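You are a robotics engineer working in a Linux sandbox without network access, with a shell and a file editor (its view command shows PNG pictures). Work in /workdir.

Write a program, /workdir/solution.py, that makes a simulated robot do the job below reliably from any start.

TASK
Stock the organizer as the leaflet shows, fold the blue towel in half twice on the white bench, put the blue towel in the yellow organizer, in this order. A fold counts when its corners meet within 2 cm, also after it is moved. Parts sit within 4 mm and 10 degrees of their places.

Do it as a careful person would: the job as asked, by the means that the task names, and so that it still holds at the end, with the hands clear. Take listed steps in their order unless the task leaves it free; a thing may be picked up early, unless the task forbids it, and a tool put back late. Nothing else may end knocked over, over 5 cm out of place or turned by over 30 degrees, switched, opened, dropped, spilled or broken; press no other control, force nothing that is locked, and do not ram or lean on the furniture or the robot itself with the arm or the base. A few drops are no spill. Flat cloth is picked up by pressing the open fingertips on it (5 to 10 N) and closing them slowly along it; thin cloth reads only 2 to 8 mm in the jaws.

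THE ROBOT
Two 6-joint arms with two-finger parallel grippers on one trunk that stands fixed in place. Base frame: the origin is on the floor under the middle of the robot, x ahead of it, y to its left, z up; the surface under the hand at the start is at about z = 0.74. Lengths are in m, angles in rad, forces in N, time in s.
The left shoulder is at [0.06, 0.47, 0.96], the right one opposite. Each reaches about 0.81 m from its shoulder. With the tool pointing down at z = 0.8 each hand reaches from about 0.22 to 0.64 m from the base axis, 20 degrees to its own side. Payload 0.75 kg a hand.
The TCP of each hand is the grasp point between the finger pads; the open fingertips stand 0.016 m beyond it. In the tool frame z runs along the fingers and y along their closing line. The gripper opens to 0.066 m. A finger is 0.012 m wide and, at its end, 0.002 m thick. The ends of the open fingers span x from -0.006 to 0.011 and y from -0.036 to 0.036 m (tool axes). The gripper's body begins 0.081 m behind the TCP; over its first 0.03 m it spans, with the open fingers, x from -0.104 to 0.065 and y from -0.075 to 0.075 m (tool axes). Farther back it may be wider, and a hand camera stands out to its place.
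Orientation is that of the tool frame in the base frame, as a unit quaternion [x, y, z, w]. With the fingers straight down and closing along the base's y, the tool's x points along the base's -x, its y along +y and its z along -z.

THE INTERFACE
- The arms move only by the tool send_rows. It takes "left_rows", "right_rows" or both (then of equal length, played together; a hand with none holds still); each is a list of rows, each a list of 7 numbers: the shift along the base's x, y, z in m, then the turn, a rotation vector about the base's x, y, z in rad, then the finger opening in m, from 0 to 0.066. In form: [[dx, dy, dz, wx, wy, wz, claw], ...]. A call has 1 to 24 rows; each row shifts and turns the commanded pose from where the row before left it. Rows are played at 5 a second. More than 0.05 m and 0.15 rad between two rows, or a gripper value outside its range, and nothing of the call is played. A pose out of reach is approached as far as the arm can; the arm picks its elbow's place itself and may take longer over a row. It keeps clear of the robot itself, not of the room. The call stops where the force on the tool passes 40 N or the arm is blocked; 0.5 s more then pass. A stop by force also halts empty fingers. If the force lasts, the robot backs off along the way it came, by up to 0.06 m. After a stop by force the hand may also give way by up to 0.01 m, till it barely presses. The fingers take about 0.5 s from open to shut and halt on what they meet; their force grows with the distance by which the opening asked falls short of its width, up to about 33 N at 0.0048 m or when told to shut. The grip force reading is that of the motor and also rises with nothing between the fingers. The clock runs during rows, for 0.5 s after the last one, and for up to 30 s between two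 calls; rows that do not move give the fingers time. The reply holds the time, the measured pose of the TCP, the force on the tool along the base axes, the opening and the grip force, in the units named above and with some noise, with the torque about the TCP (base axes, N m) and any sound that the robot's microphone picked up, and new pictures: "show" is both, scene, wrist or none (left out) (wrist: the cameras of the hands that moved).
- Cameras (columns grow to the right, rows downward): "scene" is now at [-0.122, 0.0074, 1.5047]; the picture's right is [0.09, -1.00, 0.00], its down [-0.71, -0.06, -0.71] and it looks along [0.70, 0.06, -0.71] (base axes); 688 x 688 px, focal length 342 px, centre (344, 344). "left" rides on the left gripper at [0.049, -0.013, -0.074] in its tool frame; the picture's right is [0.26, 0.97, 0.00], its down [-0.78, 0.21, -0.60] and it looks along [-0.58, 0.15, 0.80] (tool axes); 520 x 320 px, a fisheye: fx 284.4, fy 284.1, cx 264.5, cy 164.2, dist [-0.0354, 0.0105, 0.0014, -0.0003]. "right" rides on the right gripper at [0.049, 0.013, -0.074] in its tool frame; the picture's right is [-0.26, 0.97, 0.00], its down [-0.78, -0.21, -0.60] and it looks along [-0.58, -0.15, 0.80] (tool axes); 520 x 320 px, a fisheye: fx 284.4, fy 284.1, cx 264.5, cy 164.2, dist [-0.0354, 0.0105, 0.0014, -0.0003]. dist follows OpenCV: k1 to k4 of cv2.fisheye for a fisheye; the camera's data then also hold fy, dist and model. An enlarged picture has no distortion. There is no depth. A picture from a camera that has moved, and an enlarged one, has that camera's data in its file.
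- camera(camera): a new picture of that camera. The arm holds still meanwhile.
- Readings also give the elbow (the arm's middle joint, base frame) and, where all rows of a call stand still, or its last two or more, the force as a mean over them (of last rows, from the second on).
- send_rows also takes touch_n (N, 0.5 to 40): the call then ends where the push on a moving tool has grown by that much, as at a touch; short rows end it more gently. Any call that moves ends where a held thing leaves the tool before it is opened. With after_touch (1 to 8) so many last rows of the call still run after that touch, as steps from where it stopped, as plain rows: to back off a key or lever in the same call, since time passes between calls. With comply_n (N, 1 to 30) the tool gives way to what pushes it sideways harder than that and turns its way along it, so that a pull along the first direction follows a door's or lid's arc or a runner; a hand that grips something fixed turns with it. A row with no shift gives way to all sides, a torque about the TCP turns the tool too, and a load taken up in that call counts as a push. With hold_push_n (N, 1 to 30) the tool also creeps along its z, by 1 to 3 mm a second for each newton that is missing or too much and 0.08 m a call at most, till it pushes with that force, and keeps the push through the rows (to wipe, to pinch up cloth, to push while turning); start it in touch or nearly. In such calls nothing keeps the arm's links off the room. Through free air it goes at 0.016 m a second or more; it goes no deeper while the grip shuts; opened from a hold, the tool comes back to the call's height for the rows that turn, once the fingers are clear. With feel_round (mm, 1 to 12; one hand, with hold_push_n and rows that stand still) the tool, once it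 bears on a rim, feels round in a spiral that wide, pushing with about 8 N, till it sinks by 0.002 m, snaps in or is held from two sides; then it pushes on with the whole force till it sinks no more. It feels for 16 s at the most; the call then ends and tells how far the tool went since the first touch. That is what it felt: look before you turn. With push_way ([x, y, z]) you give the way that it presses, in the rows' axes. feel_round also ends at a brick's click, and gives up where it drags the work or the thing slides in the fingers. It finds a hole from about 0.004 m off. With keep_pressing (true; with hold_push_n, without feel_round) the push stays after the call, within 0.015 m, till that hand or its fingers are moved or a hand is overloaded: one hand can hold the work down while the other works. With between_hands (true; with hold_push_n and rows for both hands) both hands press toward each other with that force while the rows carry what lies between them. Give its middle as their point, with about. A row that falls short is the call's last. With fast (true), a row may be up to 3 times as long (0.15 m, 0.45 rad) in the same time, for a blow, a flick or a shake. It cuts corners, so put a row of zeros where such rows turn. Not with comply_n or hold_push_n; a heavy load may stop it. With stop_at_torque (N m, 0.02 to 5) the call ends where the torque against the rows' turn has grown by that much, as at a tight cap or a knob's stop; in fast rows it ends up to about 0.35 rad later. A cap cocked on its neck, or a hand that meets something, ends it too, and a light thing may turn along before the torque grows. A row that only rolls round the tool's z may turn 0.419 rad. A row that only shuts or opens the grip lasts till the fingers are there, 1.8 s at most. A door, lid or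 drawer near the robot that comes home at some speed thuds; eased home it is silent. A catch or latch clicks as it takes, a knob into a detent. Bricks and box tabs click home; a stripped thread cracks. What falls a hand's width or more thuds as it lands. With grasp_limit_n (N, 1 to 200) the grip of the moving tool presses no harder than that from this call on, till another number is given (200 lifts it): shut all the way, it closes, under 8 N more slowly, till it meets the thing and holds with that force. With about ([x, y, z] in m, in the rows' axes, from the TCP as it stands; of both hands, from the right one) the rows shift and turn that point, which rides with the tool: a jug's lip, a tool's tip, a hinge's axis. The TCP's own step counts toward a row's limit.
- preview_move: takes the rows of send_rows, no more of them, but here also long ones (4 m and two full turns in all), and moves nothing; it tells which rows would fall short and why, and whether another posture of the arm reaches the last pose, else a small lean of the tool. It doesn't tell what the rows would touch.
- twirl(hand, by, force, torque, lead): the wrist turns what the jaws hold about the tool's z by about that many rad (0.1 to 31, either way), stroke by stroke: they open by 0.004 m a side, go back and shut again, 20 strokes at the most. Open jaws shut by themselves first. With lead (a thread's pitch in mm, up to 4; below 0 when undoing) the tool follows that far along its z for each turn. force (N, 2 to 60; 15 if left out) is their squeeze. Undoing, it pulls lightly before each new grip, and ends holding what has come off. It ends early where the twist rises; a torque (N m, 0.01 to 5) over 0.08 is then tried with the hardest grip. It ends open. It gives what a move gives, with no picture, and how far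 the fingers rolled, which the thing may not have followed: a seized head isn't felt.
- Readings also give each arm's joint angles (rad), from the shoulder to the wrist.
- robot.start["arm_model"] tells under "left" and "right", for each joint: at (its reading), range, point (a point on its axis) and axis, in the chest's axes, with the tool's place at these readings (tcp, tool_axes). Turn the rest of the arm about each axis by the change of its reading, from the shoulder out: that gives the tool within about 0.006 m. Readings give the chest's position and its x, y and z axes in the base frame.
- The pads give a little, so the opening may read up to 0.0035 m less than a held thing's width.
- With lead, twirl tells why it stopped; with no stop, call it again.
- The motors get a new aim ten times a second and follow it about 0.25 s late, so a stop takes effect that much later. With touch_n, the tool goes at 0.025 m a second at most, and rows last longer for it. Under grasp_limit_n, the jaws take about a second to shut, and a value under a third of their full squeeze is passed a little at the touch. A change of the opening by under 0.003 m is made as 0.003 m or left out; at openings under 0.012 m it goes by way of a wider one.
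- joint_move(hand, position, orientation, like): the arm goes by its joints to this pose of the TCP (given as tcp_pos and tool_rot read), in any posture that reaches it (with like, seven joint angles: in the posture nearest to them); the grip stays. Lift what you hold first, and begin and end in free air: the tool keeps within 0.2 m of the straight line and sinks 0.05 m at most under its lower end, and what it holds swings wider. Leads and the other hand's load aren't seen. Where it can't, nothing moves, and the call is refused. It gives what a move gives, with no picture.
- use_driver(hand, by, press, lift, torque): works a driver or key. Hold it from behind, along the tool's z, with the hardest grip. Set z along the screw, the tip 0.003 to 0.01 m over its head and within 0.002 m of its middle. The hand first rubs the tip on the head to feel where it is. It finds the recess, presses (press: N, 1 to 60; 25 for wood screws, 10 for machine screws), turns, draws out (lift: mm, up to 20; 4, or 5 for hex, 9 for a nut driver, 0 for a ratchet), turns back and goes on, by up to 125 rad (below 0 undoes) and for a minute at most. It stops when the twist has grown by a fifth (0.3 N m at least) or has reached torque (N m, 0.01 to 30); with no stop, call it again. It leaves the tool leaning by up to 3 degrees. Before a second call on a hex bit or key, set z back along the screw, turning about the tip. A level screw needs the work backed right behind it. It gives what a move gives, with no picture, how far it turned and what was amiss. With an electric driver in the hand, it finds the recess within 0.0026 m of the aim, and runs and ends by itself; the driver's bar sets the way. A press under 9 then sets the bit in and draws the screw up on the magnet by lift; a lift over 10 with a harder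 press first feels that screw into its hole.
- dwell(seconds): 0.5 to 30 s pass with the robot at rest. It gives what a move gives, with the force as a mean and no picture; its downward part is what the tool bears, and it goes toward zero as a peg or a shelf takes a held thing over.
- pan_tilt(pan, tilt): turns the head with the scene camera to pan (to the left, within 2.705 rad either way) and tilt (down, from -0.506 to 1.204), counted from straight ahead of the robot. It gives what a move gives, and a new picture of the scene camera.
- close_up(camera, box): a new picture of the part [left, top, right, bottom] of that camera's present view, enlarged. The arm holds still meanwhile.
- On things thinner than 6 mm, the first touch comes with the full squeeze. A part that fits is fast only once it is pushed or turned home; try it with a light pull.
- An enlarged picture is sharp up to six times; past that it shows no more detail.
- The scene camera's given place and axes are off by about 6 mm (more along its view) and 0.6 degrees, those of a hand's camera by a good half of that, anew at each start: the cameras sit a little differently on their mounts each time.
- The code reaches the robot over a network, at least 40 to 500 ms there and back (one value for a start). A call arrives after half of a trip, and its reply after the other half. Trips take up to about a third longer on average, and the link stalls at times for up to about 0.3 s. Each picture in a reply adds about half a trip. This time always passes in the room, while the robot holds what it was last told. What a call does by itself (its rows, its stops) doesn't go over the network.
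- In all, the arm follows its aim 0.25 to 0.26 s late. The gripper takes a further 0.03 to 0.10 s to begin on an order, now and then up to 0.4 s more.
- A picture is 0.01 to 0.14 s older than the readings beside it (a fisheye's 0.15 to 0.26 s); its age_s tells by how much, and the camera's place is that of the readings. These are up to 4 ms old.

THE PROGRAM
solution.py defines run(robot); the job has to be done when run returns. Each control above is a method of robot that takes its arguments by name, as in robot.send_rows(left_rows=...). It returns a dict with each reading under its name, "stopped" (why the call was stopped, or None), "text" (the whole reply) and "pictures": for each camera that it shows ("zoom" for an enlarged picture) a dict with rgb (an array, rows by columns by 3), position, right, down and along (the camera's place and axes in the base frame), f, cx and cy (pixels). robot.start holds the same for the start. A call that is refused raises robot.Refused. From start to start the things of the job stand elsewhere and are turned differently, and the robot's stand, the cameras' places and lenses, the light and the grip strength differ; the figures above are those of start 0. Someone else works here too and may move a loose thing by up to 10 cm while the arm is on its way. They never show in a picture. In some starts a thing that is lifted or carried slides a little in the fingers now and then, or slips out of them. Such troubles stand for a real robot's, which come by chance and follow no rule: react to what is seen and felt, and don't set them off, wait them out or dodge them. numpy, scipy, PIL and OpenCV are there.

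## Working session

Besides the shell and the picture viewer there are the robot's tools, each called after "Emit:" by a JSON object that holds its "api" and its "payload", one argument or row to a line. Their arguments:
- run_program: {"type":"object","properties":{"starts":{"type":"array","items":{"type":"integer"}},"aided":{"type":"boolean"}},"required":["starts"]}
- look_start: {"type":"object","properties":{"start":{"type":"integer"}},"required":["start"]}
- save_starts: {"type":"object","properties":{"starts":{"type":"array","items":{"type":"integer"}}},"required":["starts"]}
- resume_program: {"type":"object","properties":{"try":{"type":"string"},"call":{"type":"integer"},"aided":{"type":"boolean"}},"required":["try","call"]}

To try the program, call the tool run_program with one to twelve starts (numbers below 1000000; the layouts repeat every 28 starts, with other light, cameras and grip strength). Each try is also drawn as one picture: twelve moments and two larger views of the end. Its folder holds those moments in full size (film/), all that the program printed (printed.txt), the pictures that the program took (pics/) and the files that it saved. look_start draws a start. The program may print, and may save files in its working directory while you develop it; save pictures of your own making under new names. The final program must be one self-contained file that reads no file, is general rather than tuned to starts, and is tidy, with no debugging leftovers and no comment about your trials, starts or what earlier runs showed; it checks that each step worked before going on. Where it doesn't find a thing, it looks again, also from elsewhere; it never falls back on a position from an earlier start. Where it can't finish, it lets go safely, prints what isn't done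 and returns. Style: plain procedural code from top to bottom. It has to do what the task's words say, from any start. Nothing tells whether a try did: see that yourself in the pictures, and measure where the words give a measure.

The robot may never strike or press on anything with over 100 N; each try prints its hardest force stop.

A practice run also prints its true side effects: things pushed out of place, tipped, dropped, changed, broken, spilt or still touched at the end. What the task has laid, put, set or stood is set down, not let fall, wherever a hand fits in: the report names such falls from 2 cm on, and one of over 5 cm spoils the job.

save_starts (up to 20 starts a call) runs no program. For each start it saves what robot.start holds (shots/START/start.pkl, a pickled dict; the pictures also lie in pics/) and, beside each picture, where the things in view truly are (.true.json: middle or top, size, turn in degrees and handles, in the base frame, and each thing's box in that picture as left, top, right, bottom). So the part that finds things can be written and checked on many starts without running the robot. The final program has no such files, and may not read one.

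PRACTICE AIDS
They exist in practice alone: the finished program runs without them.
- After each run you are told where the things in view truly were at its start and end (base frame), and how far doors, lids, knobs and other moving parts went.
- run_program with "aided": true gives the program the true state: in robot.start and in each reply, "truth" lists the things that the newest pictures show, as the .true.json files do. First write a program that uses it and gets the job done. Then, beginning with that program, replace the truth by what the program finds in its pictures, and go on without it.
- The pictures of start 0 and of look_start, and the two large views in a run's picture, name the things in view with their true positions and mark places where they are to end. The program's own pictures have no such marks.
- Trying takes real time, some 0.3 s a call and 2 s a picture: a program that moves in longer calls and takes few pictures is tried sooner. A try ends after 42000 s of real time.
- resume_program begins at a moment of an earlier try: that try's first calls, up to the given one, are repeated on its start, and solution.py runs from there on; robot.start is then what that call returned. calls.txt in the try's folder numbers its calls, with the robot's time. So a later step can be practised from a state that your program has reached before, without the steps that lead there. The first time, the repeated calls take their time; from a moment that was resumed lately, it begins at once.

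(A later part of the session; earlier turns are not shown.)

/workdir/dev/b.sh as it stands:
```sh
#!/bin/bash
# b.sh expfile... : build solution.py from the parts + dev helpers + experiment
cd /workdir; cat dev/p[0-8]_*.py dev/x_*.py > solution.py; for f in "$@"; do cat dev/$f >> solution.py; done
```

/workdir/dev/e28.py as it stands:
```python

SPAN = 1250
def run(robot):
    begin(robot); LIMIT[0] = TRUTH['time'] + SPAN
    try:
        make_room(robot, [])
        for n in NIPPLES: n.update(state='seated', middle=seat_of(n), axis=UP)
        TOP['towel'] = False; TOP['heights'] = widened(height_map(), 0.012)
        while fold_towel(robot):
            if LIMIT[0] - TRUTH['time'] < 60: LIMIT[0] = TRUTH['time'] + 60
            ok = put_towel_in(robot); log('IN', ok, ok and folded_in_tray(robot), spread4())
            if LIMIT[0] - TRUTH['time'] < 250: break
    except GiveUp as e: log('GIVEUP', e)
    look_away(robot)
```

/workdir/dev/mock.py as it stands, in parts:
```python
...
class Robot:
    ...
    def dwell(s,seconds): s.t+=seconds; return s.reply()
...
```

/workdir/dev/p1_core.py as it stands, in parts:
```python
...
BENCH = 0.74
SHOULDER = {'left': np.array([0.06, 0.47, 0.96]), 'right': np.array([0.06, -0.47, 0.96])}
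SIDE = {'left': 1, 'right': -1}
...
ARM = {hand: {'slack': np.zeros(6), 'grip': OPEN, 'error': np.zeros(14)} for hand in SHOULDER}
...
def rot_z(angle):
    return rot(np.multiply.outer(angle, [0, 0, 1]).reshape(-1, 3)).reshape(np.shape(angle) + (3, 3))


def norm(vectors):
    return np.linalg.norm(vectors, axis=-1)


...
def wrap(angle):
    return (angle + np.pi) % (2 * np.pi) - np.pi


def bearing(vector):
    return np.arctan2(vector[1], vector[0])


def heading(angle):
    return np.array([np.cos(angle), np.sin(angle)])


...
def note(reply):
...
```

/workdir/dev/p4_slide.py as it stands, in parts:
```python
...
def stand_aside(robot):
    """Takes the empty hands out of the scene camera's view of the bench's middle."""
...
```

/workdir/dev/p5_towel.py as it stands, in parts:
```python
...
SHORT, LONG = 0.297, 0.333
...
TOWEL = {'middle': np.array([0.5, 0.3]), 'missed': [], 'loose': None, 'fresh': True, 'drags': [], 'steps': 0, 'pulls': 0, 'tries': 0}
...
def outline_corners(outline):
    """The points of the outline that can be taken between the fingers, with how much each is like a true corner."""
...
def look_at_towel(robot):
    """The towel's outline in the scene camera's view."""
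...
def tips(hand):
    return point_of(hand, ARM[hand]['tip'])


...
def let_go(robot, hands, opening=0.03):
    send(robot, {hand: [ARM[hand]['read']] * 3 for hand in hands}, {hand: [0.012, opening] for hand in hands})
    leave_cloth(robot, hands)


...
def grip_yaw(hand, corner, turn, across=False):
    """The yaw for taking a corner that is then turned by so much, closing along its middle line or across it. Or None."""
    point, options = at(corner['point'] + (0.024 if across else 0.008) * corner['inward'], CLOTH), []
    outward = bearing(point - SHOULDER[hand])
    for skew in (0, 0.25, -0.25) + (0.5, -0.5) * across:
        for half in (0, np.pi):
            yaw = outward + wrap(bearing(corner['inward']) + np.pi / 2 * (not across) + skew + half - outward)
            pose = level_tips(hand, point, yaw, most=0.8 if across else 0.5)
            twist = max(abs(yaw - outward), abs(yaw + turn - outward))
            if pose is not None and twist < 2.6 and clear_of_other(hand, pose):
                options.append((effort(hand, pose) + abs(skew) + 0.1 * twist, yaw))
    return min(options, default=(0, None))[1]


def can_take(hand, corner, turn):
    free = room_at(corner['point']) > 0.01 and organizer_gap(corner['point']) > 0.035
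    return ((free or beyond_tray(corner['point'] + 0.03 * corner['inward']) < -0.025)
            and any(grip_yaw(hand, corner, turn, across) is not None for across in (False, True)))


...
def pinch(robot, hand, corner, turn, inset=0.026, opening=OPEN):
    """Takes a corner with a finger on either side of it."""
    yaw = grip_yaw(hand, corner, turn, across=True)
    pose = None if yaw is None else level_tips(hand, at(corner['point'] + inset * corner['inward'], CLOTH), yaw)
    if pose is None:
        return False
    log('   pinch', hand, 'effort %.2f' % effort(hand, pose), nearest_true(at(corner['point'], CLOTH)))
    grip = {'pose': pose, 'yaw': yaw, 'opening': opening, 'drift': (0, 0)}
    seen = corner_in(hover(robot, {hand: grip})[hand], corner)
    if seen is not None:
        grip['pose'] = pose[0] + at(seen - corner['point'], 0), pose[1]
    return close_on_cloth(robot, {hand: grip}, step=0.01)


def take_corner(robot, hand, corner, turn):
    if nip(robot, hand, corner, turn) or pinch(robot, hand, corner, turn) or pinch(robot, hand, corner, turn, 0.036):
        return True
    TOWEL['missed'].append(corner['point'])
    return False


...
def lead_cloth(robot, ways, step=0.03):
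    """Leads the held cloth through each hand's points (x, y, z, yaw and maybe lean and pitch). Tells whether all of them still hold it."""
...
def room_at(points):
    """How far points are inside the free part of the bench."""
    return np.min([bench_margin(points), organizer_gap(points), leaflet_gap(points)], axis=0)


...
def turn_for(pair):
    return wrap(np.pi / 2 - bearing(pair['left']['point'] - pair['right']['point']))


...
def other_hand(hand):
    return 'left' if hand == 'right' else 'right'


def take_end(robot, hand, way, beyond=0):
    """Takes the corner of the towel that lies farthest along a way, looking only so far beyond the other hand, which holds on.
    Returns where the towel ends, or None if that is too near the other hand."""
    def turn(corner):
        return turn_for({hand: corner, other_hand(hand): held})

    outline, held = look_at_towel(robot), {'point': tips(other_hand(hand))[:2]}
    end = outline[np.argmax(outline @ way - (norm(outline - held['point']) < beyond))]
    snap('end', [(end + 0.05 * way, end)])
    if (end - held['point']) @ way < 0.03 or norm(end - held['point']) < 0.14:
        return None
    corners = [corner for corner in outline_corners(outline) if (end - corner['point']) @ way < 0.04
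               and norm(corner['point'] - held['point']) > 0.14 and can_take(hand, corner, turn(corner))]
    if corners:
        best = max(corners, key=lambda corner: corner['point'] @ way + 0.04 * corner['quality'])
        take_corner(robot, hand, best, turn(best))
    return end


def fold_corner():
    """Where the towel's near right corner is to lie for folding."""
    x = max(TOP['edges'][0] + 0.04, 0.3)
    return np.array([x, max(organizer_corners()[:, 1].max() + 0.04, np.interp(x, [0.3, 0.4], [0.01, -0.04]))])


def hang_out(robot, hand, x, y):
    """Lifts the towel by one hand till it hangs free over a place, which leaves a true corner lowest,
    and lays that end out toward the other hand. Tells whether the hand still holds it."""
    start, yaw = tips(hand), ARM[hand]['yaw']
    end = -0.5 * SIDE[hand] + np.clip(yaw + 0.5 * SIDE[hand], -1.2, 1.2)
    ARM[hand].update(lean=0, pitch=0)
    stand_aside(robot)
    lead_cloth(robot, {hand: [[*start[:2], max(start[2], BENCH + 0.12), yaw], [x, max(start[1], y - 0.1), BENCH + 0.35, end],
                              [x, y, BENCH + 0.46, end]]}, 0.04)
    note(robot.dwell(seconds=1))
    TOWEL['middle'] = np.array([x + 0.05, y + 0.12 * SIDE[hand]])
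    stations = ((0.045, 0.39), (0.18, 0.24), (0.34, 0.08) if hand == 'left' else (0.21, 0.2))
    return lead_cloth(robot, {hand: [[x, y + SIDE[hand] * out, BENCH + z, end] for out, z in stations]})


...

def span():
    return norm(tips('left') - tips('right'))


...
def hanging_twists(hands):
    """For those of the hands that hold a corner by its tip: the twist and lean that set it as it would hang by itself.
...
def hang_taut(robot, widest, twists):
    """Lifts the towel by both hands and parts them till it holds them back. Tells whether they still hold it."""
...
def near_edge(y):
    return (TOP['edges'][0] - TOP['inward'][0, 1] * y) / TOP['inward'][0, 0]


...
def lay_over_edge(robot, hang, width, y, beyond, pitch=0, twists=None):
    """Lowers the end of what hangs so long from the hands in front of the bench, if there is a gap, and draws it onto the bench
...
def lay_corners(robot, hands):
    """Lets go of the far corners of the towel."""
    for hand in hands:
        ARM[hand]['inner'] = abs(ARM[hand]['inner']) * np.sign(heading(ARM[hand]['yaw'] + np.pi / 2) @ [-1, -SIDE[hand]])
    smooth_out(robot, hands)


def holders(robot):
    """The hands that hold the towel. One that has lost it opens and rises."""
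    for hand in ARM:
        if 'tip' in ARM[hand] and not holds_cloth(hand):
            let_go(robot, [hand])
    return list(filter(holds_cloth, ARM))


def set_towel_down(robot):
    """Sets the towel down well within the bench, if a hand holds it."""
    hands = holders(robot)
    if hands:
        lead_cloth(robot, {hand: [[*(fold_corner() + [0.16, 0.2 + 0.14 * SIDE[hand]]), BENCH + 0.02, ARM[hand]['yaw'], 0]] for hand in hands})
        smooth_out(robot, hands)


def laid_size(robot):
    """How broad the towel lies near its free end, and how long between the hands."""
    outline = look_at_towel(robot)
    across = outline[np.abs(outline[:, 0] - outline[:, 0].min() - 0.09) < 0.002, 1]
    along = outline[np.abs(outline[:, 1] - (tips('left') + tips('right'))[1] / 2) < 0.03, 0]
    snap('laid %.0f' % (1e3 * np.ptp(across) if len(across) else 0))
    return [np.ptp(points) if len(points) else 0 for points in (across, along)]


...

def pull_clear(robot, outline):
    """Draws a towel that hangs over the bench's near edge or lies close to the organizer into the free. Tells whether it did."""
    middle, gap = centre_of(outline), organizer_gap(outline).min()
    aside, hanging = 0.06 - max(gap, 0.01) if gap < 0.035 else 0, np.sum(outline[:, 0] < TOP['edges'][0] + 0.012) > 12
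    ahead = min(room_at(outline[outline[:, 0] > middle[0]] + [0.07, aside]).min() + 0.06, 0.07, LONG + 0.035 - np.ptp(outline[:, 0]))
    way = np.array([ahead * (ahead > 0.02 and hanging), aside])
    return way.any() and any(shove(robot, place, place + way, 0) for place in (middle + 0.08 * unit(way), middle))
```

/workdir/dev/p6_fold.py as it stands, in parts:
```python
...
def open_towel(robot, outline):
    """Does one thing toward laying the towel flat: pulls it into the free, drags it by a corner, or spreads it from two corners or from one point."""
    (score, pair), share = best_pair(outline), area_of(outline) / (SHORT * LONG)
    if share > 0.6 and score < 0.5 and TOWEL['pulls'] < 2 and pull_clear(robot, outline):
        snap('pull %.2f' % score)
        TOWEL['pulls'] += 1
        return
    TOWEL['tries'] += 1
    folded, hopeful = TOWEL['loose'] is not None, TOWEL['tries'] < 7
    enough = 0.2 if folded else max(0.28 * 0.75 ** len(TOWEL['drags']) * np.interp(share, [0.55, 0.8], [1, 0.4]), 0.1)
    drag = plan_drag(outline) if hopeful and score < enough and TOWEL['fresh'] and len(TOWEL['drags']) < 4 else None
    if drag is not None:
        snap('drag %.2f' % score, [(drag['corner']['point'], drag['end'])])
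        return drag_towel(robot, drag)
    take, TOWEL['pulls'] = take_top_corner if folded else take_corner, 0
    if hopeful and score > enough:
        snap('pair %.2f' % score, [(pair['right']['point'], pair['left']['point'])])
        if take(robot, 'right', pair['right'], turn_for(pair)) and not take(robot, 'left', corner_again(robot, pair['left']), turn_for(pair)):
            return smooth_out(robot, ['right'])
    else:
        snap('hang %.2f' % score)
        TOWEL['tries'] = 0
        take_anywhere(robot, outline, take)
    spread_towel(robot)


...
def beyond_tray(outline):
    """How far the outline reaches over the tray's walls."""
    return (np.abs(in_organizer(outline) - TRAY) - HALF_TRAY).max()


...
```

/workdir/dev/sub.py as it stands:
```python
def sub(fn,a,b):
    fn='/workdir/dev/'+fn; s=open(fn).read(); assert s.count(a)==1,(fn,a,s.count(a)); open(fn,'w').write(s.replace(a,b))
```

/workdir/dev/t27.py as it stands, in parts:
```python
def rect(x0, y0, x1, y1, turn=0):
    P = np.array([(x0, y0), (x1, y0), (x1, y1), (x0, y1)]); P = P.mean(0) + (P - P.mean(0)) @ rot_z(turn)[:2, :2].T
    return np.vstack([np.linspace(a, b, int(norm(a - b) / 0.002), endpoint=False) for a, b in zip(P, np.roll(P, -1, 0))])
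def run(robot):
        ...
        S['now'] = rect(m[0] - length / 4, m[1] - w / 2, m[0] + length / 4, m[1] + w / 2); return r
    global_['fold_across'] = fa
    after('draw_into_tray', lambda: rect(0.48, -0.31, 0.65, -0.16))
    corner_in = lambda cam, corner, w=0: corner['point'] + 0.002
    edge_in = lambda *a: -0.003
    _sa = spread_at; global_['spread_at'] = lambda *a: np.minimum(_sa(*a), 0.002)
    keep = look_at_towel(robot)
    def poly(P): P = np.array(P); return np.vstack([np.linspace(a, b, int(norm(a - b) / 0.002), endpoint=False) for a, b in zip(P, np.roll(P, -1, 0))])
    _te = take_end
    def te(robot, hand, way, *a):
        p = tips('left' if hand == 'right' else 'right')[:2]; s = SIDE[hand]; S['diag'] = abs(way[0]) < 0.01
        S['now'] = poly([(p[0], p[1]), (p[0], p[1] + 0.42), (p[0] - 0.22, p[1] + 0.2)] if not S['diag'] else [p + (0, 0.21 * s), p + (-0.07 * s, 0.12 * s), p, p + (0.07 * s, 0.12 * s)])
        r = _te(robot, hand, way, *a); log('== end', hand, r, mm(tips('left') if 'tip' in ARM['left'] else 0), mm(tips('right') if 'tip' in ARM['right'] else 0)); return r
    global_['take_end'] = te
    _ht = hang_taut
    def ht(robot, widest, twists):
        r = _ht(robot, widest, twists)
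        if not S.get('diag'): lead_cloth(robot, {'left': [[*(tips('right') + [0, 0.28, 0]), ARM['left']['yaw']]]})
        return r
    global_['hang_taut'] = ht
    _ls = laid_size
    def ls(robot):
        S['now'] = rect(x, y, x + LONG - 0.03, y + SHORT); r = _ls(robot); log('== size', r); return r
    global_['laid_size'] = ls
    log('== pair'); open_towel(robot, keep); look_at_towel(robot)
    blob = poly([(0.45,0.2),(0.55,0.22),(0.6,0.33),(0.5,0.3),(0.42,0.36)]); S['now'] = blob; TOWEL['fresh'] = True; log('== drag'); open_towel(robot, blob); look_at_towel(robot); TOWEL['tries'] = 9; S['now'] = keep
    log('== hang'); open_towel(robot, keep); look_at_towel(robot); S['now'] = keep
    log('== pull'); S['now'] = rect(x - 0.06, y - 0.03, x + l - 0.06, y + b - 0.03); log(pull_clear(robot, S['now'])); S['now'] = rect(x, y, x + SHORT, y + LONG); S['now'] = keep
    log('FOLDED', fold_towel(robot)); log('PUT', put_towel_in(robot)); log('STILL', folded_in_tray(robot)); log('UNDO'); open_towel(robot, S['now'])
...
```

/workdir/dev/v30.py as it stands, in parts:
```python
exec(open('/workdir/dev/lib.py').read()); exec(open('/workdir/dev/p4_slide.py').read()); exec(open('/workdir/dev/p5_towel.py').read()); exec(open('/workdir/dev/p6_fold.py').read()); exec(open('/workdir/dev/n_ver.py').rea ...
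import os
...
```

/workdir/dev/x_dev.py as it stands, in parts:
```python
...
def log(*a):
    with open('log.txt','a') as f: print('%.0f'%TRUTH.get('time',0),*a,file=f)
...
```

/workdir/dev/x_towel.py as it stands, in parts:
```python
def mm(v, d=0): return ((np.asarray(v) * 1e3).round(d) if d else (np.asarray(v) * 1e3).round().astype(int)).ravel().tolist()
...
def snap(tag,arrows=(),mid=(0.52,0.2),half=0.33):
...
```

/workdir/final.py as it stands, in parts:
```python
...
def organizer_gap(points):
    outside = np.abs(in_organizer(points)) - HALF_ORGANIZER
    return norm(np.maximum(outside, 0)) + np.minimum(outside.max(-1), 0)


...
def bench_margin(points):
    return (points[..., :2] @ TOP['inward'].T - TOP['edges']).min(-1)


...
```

View /workdir/view/a.png

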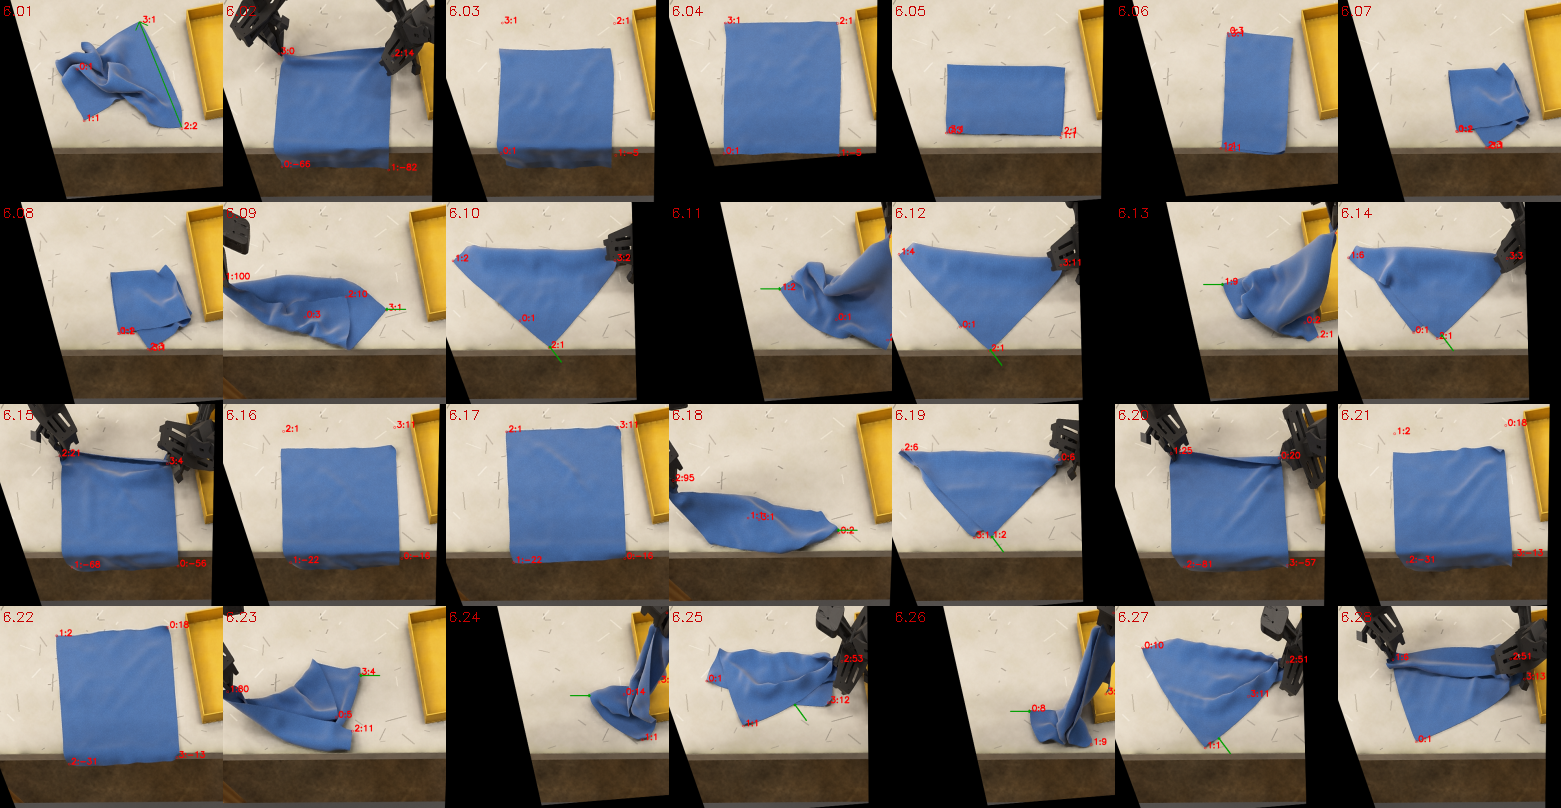

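```bash
cd /workdir/dev; cp p5_towel.py old_p5_124.py; cp p6_fold.py old_p6_124.py; cat > /tmp/ed.py <<'E'
from sub import sub
f='p5_towel.py'
s=open(f).read()
a=s.index('def take_end('); b=s.index('def fold_corner(')
s=s[:a]+'''def take_second(robot, hand, corners):
    """Takes the first of these corners that it can, while the other hand holds on. Tells whether it did."""
    held = {'point': tips(other_hand(hand))[:2]}
    for corner in corners:
        turn = turn_for({hand: corner, other_hand(hand): held})
        if norm(corner['point'] - held['point']) > 0.14 and can_take(hand, corner, turn):
            return take_corner(robot, hand, corner, turn)
    log('   NO SECOND', hand, [mm(corner['point']) for corner in corners])
    return False


'''+s[b:]
a=s.index('def hang_out('); b=s.index('def span(')
s=s[:a]+'''def hang_out(robot, hand, place, way):
    """Lifts the towel by one hand till it hangs free over a place, which leaves a true corner lowest,
    and lays that end out by going down along a way. Tells whether the hand still holds it."""
    (x, y), start, yaw = place, tips(hand), ARM[hand]['yaw']
    end = -0.5 * SIDE[hand] + np.clip(yaw + 0.5 * SIDE[hand], -1.2, 1.2)
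    ARM[hand].update(lean=0, pitch=0)
    stand_aside(robot)
    lead_cloth(robot, {hand: [[*start[:2], max(start[2], BENCH + 0.12), yaw], [x, max(start[1], y - 0.1), BENCH + 0.35, end],
                              [x, y, BENCH + 0.46, end]]}, 0.04)
    note(robot.dwell(seconds=1))
    TOWEL['middle'] = place + [0.04, 0] + 0.1 * way
    stations = ((0.045, 0.39), (0.18, 0.24), (0.34, 0.08) if hand == 'left' else (0.3, 0.13))
    return lead_cloth(robot, {hand: [[*(place + out * way), BENCH + z, end] for out, z in stations]})


def take_lowest(robot, hand):
    """Takes the corner that hangs lowest from the other hand. Tells whether it did."""
    (x, y), shift = fold_corner(), np.zeros(2)
    place, way = ([x + 0.06, y + 0.04], heading(np.pi / 2)) if hand == 'right' else ([x + 0.02, min(y + 0.17, 0.4 - 0.7 * x)], heading(-0.75))
    for _ in range(3):
        if not hang_out(robot, other_hand(hand), place + shift, way):
            break
        outline, held = look_at_towel(robot), tips(other_hand(hand))[:2]
        end = outline[np.argmin(outline @ way)]
        snap('end', [(end - 0.05 * way, end)])
        if (held - end) @ way < 0.13:
            break
        corners = [corner for corner in outline_corners(outline) if (corner['point'] - end) @ way < 0.04]
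        if take_second(robot, hand, sorted(corners, key=lambda corner: corner['point'] @ way - 0.04 * corner['quality'])):
            return True
        if norm(end - place - shift) > 0.22:
            break
        shift = np.clip(shift + place - end, [-0.05, -0.09], 0.04)
    return False


'''+s[b:]
a=s.index('def laid_size('); b=s.index('def pull_clear(')
s=s[:a]+'''def lies_well(outline):
    """Whether the towel, laid out by an edge, is best let go: it lies lengthwise, or shows a whole edge to be taken by."""
    corners = sorted((corner for corner in outline_corners(outline) if corner['point'][0] < outline[:, 0].max() - 0.14 and corner['quality'] > 0.5),
                     key=lambda corner: -corner['quality'])
    edge = corners[0]['point'] - corners[1]['point'] if corners[1:] else np.zeros(2)
    breadth, length = laid_size(outline)
    if 0.275 < norm(edge) < 0.345 and (norm(edge) < 0.31 or abs(edge[0]) > 0.18 * norm(edge)):
        return True
    return min(breadth, length) > 0.228 and (length < 0.255 if breadth > 0.318 else min(breadth, length) > 0.28)


def laid_size(outline):
    """How broad the towel lies near its free end, and how long between the hands."""
    across = outline[np.abs(outline[:, 0] - outline[:, 0].min() - 0.09) < 0.002, 1]
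    along = outline[np.abs(outline[:, 1] - (tips('left') + tips('right'))[1] / 2) < 0.03, 0]
    return [np.ptp(points) if len(points) else 0 for points in (across, along)]


def lay_by_edge(robot, newly):
    """Lays the towel out by the edge between the hands, of which those named have newly taken hold. Tells whether they still hold it."""
    twists = hanging_twists(newly)
    return hang_taut(robot, 0.312, twists) and lay_over_edge(robot, LONG - 0.01, span(), fold_corner()[1] + 0.012 + span() / 2, LONG + 0.012,
                                                             twists={hand: (0.7 * SIDE[hand], 0) for hand in twists})


def lay_by_diagonal(robot):
    """Lays the towel out as a triangle, if the hands hold opposite corners. Where the right hand doesn't reach far enough
    to bring its tip onto the bench, the left one goes on alone. Tells whether it did."""
    if not (hang_taut(robot, 0.38, {}) and span() > 0.328 and lay_over_edge(robot, 0.25, span(), fold_corner()[1] + 0.012 + span() / 2, 0.29)):
        return False
    right = tips('right')
    turn = max(4 * (right[0] - near_edge(0.2) - 0.29), -0.25)
    return turn > -0.1 or lead_cloth(robot, {'left': [[*(right + rot_z(turn) @ (tips('left') - right)), ARM['left']['yaw'] + turn]]})


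def take_next_corner(robot):
    """Changes the left hand over to the corner that comes next round from the right hand. Tells whether it did."""
    def angle(corner):
        return wrap(bearing(corner['point'] - tips('right')[:2]) - np.pi / 2)

    lay_corners(robot, ['left'])
    corners = [corner for corner in outline_corners(look_at_towel(robot))
               if norm(corner['point'] - tips('right')[:2]) > 0.17 and corner['quality'] > 0.12 and angle(corner) > 0.35]
    corners.sort(key=lambda corner: -angle(corner) - 0.15 * corner['quality'])
    snap('next', [(corner['point'] - 0.05 * corner['inward'], corner['point']) for corner in corners[:1]])
    return take_second(robot, 'left', [corner for corner in corners if angle(corner) > angle(corners[0]) - 0.3])


def spread_towel(robot):
    """Goes from any hold on the towel to the two corners of a short edge, and lays it out with them far from the robot.
    Held by one point, its lowest corner is the opposite one. Laid out by these two or by a long edge, the corner
    that comes nearest on the right shares a short edge with that in the right hand."""
    newly, opposite, turned = list(ARM), False, False
    for rounds in range(20):
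        hands = holders(robot)
        if not hands:
            return
        TOWEL.update(loose=None, missed=[], drags=[], fresh=False)
        if len(hands) == 1:
            newly, opposite, turned = [other_hand(hands[0])], True, False
            if rounds > 11 or not take_lowest(robot, newly[0]):
                break
        elif opposite:
            if lay_by_diagonal(robot):
                take_next_corner(robot)
            elif len(holders(robot)) == 2:
                let_go(robot, [other_hand(newly[0])], 0.05)
            newly, opposite = ['left'], False
        elif lay_by_edge(robot, newly):
            outline = look_at_towel(robot)
            snap('laid %.0f' % (1e3 * laid_size(outline)[0]))
            spread = min(laid_size(outline)) > 0.228
            if lies_well(outline) or spread and turned:
                return lay_corners(robot, list(ARM))
            if spread:
                if not take_next_corner(robot):
                    return lay_corners(robot, ['right'])
                newly, turned = ['left'], True
            elif len(newly) == 2 and span() > 0.3:
                opposite = True
            else:
                lay_corners(robot, ['right'])
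    set_towel_down(robot)


'''+s[b:]
open(f,'w').write(s)
sub(f,"""    ahead = min(room_at(outline[outline[:, 0] > middle[0]] + [0.07, aside]).min() + 0.06, 0.07, LONG + 0.035 - np.ptp(outline[:, 0]))
""","""    on_bench = outline[np.abs(outline[:, 1] - middle[1]) < 0.05, 0].max() - near_edge(middle[1])
    ahead = min(room_at(outline[outline[:, 0] > middle[0]] + [0.09, aside]).min() + 0.08, 0.09, LONG + 0.03 - on_bench)
""")
sub(f,"""    free = room_at(corner['point']) > 0.01 and organizer_gap(corner['point']) > 0.035
    return ((free or beyond_tray(corner['point'] + 0.03 * corner['inward']) < -0.025)
            and any(grip_yaw(hand, corner, turn, across) is not None for across in (False, True)))
""","""    inside = corner['point'] + 0.03 * corner['inward']
    free = room_at(corner['point']) > -0.004 and room_at(inside) > 0.015 and organizer_gap(corner['point']) > 0.035
    return (free or beyond_tray(inside) < -0.025) and any(grip_yaw(hand, corner, turn, across) is not None for across in (False, True))
""")
sub(f,"""    outward = bearing(point - SHOULDER[hand])
    for skew in (0, 0.25, -0.25) + (0.5, -0.5) * across:
""","""    outward = bearing(point - SHOULDER[hand])
    if not across and bench_margin(corner['point']) < 0.008:
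        return None
    for skew in (0, 0.25, -0.25) + (0.5, -0.5) * across:
""")
sub(f,"""    yaw = grip_yaw(hand, corner, turn, across=True)
""","""    yaw, inset = grip_yaw(hand, corner, turn, across=True), inset + max(0.012 - bench_margin(corner['point']), 0)
""")
sub('p6_fold.py',"TOWEL['pulls'] < 2","TOWEL['pulls'] < 3")
E
PYTHONPATH=. python3 /tmp/ed.py; sed -n '/^def lay_corners/,/^def holders/p' p5_towel.py; sed -n '/^def send(/,/^def line/p' p1_core.py | head -120
```

```text
def lay_corners(robot, hands):
    """Lets go of the far corners of the towel."""
    for hand in hands:
        ARM[hand]['inner'] = abs(ARM[hand]['inner']) * np.sign(heading(ARM[hand]['yaw'] + np.pi / 2) @ [-1, -SIDE[hand]])
    smooth_out(robot, hands)


def holders(robot):
def send(robot, commands, grips, **options):
    """Plays each hand's list of command poses, the first of which is where its command stands."""
    rows = {hand: [] for hand in commands}
    for k in range(1, len(next(iter(commands.values())))):
        steps = {hand: np.r_[poses[k][0] - poses[k - 1][0], turn_between(poses[k - 1][1], poses[k][1])]
                 for hand, poses in commands.items()}
        parts = int(max(max(norm(s[:3]) / 0.049, norm(s[3:]) / 0.147) for s in steps.values())) + 1
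        for hand, step in steps.items():
            rows[hand] += [[*map(float, step / parts), float(grips[hand][k - 1])]] * parts
    count = len(next(iter(rows.values())))
    for first in range(0, count, 24):
        asked = {hand + '_rows': rows[hand][first:first + 24] for hand in rows}
        asked.update({name: value for name, value in options.items() if name != 'show' or first + 24 >= count})
        reply = note(robot.send_rows(**asked))
        for hand in rows:
            ARM[hand]['grip'] = asked[hand + '_rows'][-1][6]
        if reply['stopped']:
            break
    return reply


def follow(robot, paths, grip=None, **options):
    """Moves each hand through its true poses, with the command leading the joints by their friction."""
    count = max(map(len, paths.values()))
    commands, grips = {}, {}
    for hand, path in paths.items():
        arm = ARM[hand]
        q = inverse(hand, *arm['read'])
        commands[hand] = [forward(hand, q + lead(q, arm['slack']))]
        for pose in path + path[-1:] * (count - len(path)):
            before, q = q, read_joints(hand, pose)
            arm['slack'] = np.clip(arm['slack'] + (q - before) / 0.0015, -1, 1)
            commands[hand].append(forward(hand, q + lead(q, arm['slack'])))
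        grips[hand] = np.broadcast_to(arm['grip'] if grip is None else grip, count)
    return send(robot, commands, grips, **options)


def move(robot, hand, position, axes, step=0.035, **options):
    return follow(robot, {hand: line(hand, tcp(hand), (np.array(position, float), axes), step)}, **options)


def hold_still(robot, hand, grips, **options):
    """Rows that move only the fingers."""
    still = [ARM[hand]['read']] * (len(grips) + 1)
    return send(robot, {hand: still}, {hand: grips}, **options)


def parked(hand):
    """A pose in which the arm hides nothing of the bench from the scene camera."""
    return np.array([0.22, 0.72 * SIDE[hand], 1.02]), tool(0.7 * SIDE[hand])


# ---------------------------------------------------------------- calibration on the bench's scratches

def scratches(camera, middle, half):
    """The scratches near a point: for each its ray in the camera's axes, then numbers for its shade and direction."""
    grid = level_grid(middle, half, 0.001)
    colour = cv2.GaussianBlur(sample(camera, grid).astype(np.float32), (0, 0), 0.8) + 1
    grey = colour.mean(2)
    bare = (np.ptp(colour, axis=2) < 0.33 * colour.max(2)) & (colour[..., 2] < 1.12 * colour[..., 0]) & (grey > 20)
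    if bare.sum() < 1000:
        return np.zeros((0, 6))
    bare &= grey > 0.42 * np.percentile(grey[bare], 85)
    bare &= camera['pos'][2] - BENCH > 0.5 * norm(grid - camera['pos'])
    bare = cv2.erode(bare.astype(np.uint8), np.ones((7, 7)))
    contrast = np.log((grey + 0.5) / (cv2.medianBlur(np.clip(grey, 0, 255).astype(np.uint8), 17) + 1.0))
    found = []
    for shade, least in ((-1, 0.055), (1, 0.045)):
        _, labels, stats, _ = cv2.connectedComponentsWithStats((shade * contrast > least).astype(np.uint8))
        for label in np.flatnonzero((stats[:, 4] >= 10) & (stats[:, 4] < 250)):
            left, top, width, height = stats[label, :4]
            cells = tuple(np.add(np.nonzero(labels[top:top + height, left:left + width] == label), [[top], [left]]))
            weights = shade * contrast[cells]
            if not bare[cells].all() or weights.max() < 1.5 * least:
                continue
            spread, ways = np.linalg.eigh(np.cov(grid[cells][:, :2].T, aweights=weights))
            if spread[0] < 0.0016 ** 2:
                ray = unit((weights @ grid[cells] / weights.sum() - camera['pos']) @ camera['axes'])
                length = min(np.sqrt(12 * spread[1]), 0.015)
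                found.append([*ray, 0.05 * shade, *(0.8 * length * heading(2 * bearing(ways[:, 1])))])
    return np.array(found).reshape(-1, 6)


def laid_out(camera, marks):
    """The scratches' places on the bench, followed by their shades and directions."""
    return np.column_stack([on_level(camera['pos'], marks[:, :3] @ camera['axes'].T)[:, :2], marks[:, 3:]])


def finger_mask(pictures):
    """What stays dark in all of a hand's pictures."""
    grey = np.percentile([picture['rgb'].max(2) for picture in pictures], 70, axis=0).astype(np.float32)
    dark, light = np.percentile(grey, [12, 70])
    return cv2.GaussianBlur(grey, (0, 0), 0.6) < (dark + light) / 2


FINGER_CORNERS = np.array([[0.0072, -0.0334, TIP], [0.0072, 0.0334, TIP]])


def fingertip_pixels(camera, read, mask):
    """Where the outermost corners of the open fingers are in a hand's picture."""
    pixels, tips = np.column_stack([columns, rows]), []
    for corner in FINGER_CORNERS:
        tip, back = project(camera, read[0] + np.array([corner, corner - [0.003, 0, 0.02]]) @ read[1].T)
        near = pixels[norm(pixels - tip) < 28]
        if len(near) < 20:
            return None
        height = near @ unit(tip - back)
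        tips.append(near[height > height.max() - 0.7].mean(0))
    return np.array(tips)


def rough_error(hand, views, tree):
    """The joint offsets for the turn of the hand that lays most of its scratches on the scene camera's."""
    steps = np.radians(np.arange(-7.5, 7.6, 1.5))
    turns = Rotation.from_rotvec(np.stack(np.meshgrid(steps, steps, steps), -1).reshape(-1, 3)).as_matrix()
    score = np.zeros(len(turns))
    for picture, read, marks in views:
        camera, waist = given_camera(picture), rot_z(inverse(hand, *read)[0])
        turned = waist @ turns @ waist.T
```

```bash
cd /workdir/dev; cat > /tmp/ed.py <<'E'
from sub import sub
sub('p5_towel.py',"LONG + 0.03 - on_bench","LONG + 0.022 - on_bench")
s=open('t27.py').read()
a=s.index("    _te = take_end"); b=s.index("    _ht = hang_taut")
s=s[:a]+'''    _ho = hang_out
    def ho(robot, hand, place, way):
        r = _ho(robot, hand, place, way); p = tips(hand)[:2]; e = place + 0.12 * way; n = np.array([-way[1], way[0]]); S['diag'] = True
        S['now'] = poly([e, e + 0.09 * way - 0.07 * n, p, e + 0.09 * way + 0.07 * n]); log('== hung', hand, mm(place), mm(tips(hand)), mm(e)); return r
    global_['hang_out'] = ho
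    _ts = take_second
    def ts(robot, hand, corners): r = _ts(robot, hand, corners); log('== second', hand, r); return r
    global_['take_second'] = ts
    _ld = lay_by_diagonal
    def ld(robot):
        r = _ld(robot); p, q = tips('right')[:2], tips('left')[:2]; S['diag'] = False; log('== diag', r, mm(p), mm(q))
        S['now'] = poly([p, p + 1.1 * (q - p), (p + q) / 2 + 0.21 * heading(bearing(q - p) + np.pi / 2)]); return r
    global_['lay_by_diagonal'] = ld
'''+s[b:]
a=s.index("    _ls = laid_size"); b=s.index("    log('== pair')")
s=s[:a]+'''    _le = lay_by_edge
    def le(robot, newly):
        r = _le(robot, newly); S['n'] = S.get('n', 0) + 1
        S['now'] = rect(x, y, x + LONG - 0.03, y + SHORT) if S['n'] > 1 else rect(x + 0.03, y + 0.01, x + 0.3, y + LONG + 0.01); log('== edge', r); return r
    global_['lay_by_edge'] = le
'''+s[b:]
open('t27.py','w').write(s)
E
PYTHONPATH=. python3 /tmp/ed.py; cd ..; dev/b.sh t27.py; for E in 0.245 0.345; do E=$E S=0 W=0.004 python3 dev/mock.py 0 2>&1 | tail -5; grep -E "==|OUT OF|PATHGAP|BLOCKED|NO SECOND|FOLDED|PUT" /tmp/mock/999_start0/log.txt | cut -c1-150; done
```

```text
mock ok: calls 297 sim s 510 pics 39
6 == pair
44 == edge True
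66 == second left True
88 == edge True
100 == drag
125 == hang
144 == hung left [360, 50] [359, 385, 803] [360, 170]
144 == second right False
155 == hung left [360, -40] [357, 304, 819] [360, 80]
165 == second right True
193 == diag True [538, 21] [543, 403]
213 == second left True
232 == edge True
244 == pull
257 == fold 1
313 == fold 2
362 FOLDED True
390 == draw_into_tray
407 PUT  (array([ 0.565, -0.235]), 0.16999998688697815, 0.15000000596046448, np.float64(3.141592653589793)) [-9]
407 PUT True
417     OUT OF REACH right [0.32   0.18   1.2    0.7854 0.     0.    ]
426 == hung right [320, 180] [543, -26, 869] [408, 98]
436 == second left True
436       PATHGAP [13] [424, 86, 885] [542, -27, 887]
465 == diag True [541, 24] [543, 403]
485 == second left True
503 == edge True
mock ok: calls 302 sim s 525 pics 39
6 == pair
44 == edge True
66 == second left True
66       PATHGAP [14] [429, -17, 838] [613, -27, 832]
91 == edge True
104 == drag
129 == hang
148 == hung left [445, 8] [446, 342, 789] [445, 128]
148 == second right False
159 == hung left [445, -82] [443, 262, 814] [445, 38]
169 == second right True
197 == diag True [622, -19] [625, 360]
218 == second left True
238 == edge True
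241     OUT OF REACH right [ 0.6123 -0.0306  0.739  -0.6132  0.      0.    ]
251 == pull
266 == fold 1
323 == fold 2
373 FOLDED True
402 == draw_into_tray
419 PUT  (array([ 0.565, -0.235]), 0.16999998688697815, 0.15000000596046448, np.float64(3.141592653589793)) [-9]
419 PUT True
429     OUT OF REACH right [0.405  0.1305 1.2    0.7854 0.     0.    ]
438 == hung right [405, 131] [627, -76, 869] [493, 49]
450 == second left True
450       PATHGAP [14] [516, 27, 887] [623, -78, 887]
451       PATHGAP [19] [385, 172, 1086] [389, -27, 1086]
478 == diag True [622, -19] [625, 358]
496 == second left True
516 == edge True
```

```bash
cd /workdir/dev; cat > /tmp/ed.py <<'E'
from sub import sub
sub('p5_towel.py',"min(y + 0.17, 0.4 - 0.7 * x)","min(y + 0.15, 0.37 - 0.7 * x)")
sub('p5_towel.py',"else (0.3, 0.13))","else (0.32, 0.13))")
E
PYTHONPATH=. python3 /tmp/ed.py; cd ..; dev/b.sh t27.py; for E in 0.195 0.295 0.345; do E=$E S=0 W=0.004 python3 dev/mock.py 0 2>&1 | tail -5; grep -E "hung right|diag|OUT OF|PATHGAP|BLOCKED|FOLDED" /tmp/mock/999_start0/log.txt | cut -c1-150; done; grep -n "def check_nipples" -B32 -A32 dev/p3_stock.py
```

```text
mock ok: calls 291 sim s 495 pics 38
191 == diag True [539, 23] [538, 405]
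346 FOLDED True
411 == hung right [320, 160] [557, -60, 870] [408, 78]
449 == diag True [541, 26] [539, 402]
mock ok: calls 303 sim s 511 pics 39
67       PATHGAP [14] [378, 0, 836] [594, -2, 832]
186 == diag True [590, 6] [591, 383]
359 FOLDED True
424 == hung right [355, 136] [593, -84, 870] [443, 54]
462 == diag True [589, 6] [591, 376]
503     OUT OF REACH right [ 0.5999  0.0038  0.746  -0.8867  0.      0.    ]
504     OUT OF REACH right [ 0.5999  0.0038  0.746  -0.8867  0.      0.    ]
mock ok: calls 302 sim s 524 pics 39
66       PATHGAP [14] [429, -17, 838] [613, -27, 832]
197 == diag True [622, -19] [625, 360]
241     OUT OF REACH right [ 0.6123 -0.0306  0.739  -0.6132  0.      0.    ]
373 FOLDED True
438 == hung right [405, 101] [639, -122, 864] [493, 19]
477 == diag True [621, -19] [625, 358]
246-            nipple['middle'] = seat_of(nipple)
247-
248-
249-def in_state(state):
250-    return [nipple for nipple in NIPPLES if nipple['state'] == state]
251-
252-
253-def look_over_bench(robot):
254-    """Parks the arms and finds the organizer, the leaflet and the towel with the scene camera. Returns its views."""
255-    for hand in ARM:
256-        park(robot, hand)
257-    for middle, half in (((0.55, 0.03), 0.31), ((0.5, 0.0), 0.45), ((0.5, -0.1), 0.26)):
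258-        views = [scene_look(robot, middle, half), scene_look(robot, (0.66, -0.36), 0.26), scene_look(robot, (0.38, -0.42), 0.26)]
259-        pose = find_organizer(views[0])
260-        if pose is not None and find_leaflet(views[:2]):
261-            break
262-    else:
263-        raise GiveUp('the organizer or the leaflet is not to be seen')
264-    if not in_state('seated') or organizer_gap(organizer_corners(pose)).max() > 0.015:
265-        place_organizer(pose)
266-    TOP['towel'] = is_blue(sample(views[0], MAP + 0.02 * UP)) & (bench_margin(MAP) > 0.03)
267-    return views
268-
269-
270-def bore_shows(view, nipple):
271-    """How much of a seated nipple's dark bore shows at the height of its top."""
272-    tops = level_grid(nipple['middle'], 0.0045, 0.001, FLOOR + nipple['length']).reshape(-1, 1, 3)
273-    bore, rim = (sample(view, tops + np.array(ring(0, radius, range(0, 360, 30)))[:, ::-1], view['classes'])[..., 2].mean(1)
274-                 for radius in (0.6 * nipple['bore'], nipple['radius'] - 0.001))
275-    return (bore - rim * (nipple['kind'] == 'brass')).max()
276-
277-
278:def check_nipples(robot, views):
279-    """Counts the nipples as lost that don't show where they are thought to be. Returns a view of the organizer."""
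280-    block = read_view(scene_zoom(robot, on_organizer([-0.09, 0], BLOCK + 0.03), 0.18), 'scene')
281-    keep_views([block], 'b')
282-    for nipple in in_state('seated'):
283-        log('   check', nipple['name'], '%.2f' % bore_shows(block, nipple))
284-        if bore_shows(block, nipple) < 0.55:
285-            nipple['state'] = 'lost'
286-    for nipple in in_state('loose'):
287-        others = [other for other in NIPPLES if other is not nipple]
288-        score = fit_resting([without(bench_only(view), others) for view in views], nipple, row_of(nipple))[1]
289-        log('   check', nipple['name'], '%.2f' % score)
290-        if score < 0.15:
291-            nipple['state'] = 'lost'
292-    return block
293-
294-
295-def search_nipples(robot, hand_views):
296-    """Looks for the lost nipples, on the bare bench first, from the head and then from the hands."""
297-    views = look_over_bench(robot)
298-    views = [bench_only(view) for view in views + [check_nipples(robot, views)] + hand_views]
299-    known = [np.vstack([at(corner, z) for corner in organizer_corners() for z in (BENCH, WALL + 0.004)])]
300-    if TOP['towel'].any():
301-        known.append(np.vstack([MAP[TOP['towel']] + [0, y, z] for y, z in ((0.012, 0), (-0.012, 0), (0, 0.03))]))
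302-    for hand, poses in ((None, []), ('right', [pair[1] for pair in SURVEY[::2]]), ('left', [pair[0] for pair in SURVEY[6:]])):
303-        if in_state('lost'):
304-            for pose in poses:
305-                travel(robot, hand, (np.add(pose[:3], [-0.02, 0, 0.02]), tool(*pose[3:])), height_map(), grip=OPEN)
306-                views.append(bench_only(hand_look(robot, hand)))
307-            if hand:
308-                park(robot, hand)
309-            keep_views(views)
310-            find_nipples([blanked(view, known) for view in views], ['standing', 'lying'])
```

```bash
cd /workdir; ls runs | grep -E "^12[0-4]" | tr '\n' ' '; dev/b.sh e28.py; python3 -c "import ast;ast.parse(open('solution.py').read())"; python3 dev/strip.py; df -h /workdir | tail -1
```

```text
120_start10 120_start11 120_start12 120_start14 120_start2 120_start20 120_start21 120_start24 120_start3 120_start5 120_start6 120_start7 121_start118 121_start149 121_start189 121_start220 121_start231 121_start263 121_start300 121_start309 121_start340 121_start379 121_start409 121_start446 122_start1 122_start11 122_start13 122_start15 122_start20 122_start21 122_start24 122_start26 122_start4 122_start6 122_start8 122_start9 123_start1 123_start11 123_start13 123_start15 123_start20 123_start21 123_start24 123_start26 123_start4 123_start6 123_start8 123_start9 124_start0 124_start12 124_start15 124_start2 124_start20 124_start24 124_start25 124_start26 124_start3 124_start4 124_start6 124_start7 unused: []
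2835 lines; 17 over 140
/dev/vda        252G   20G   62G  25% /
```

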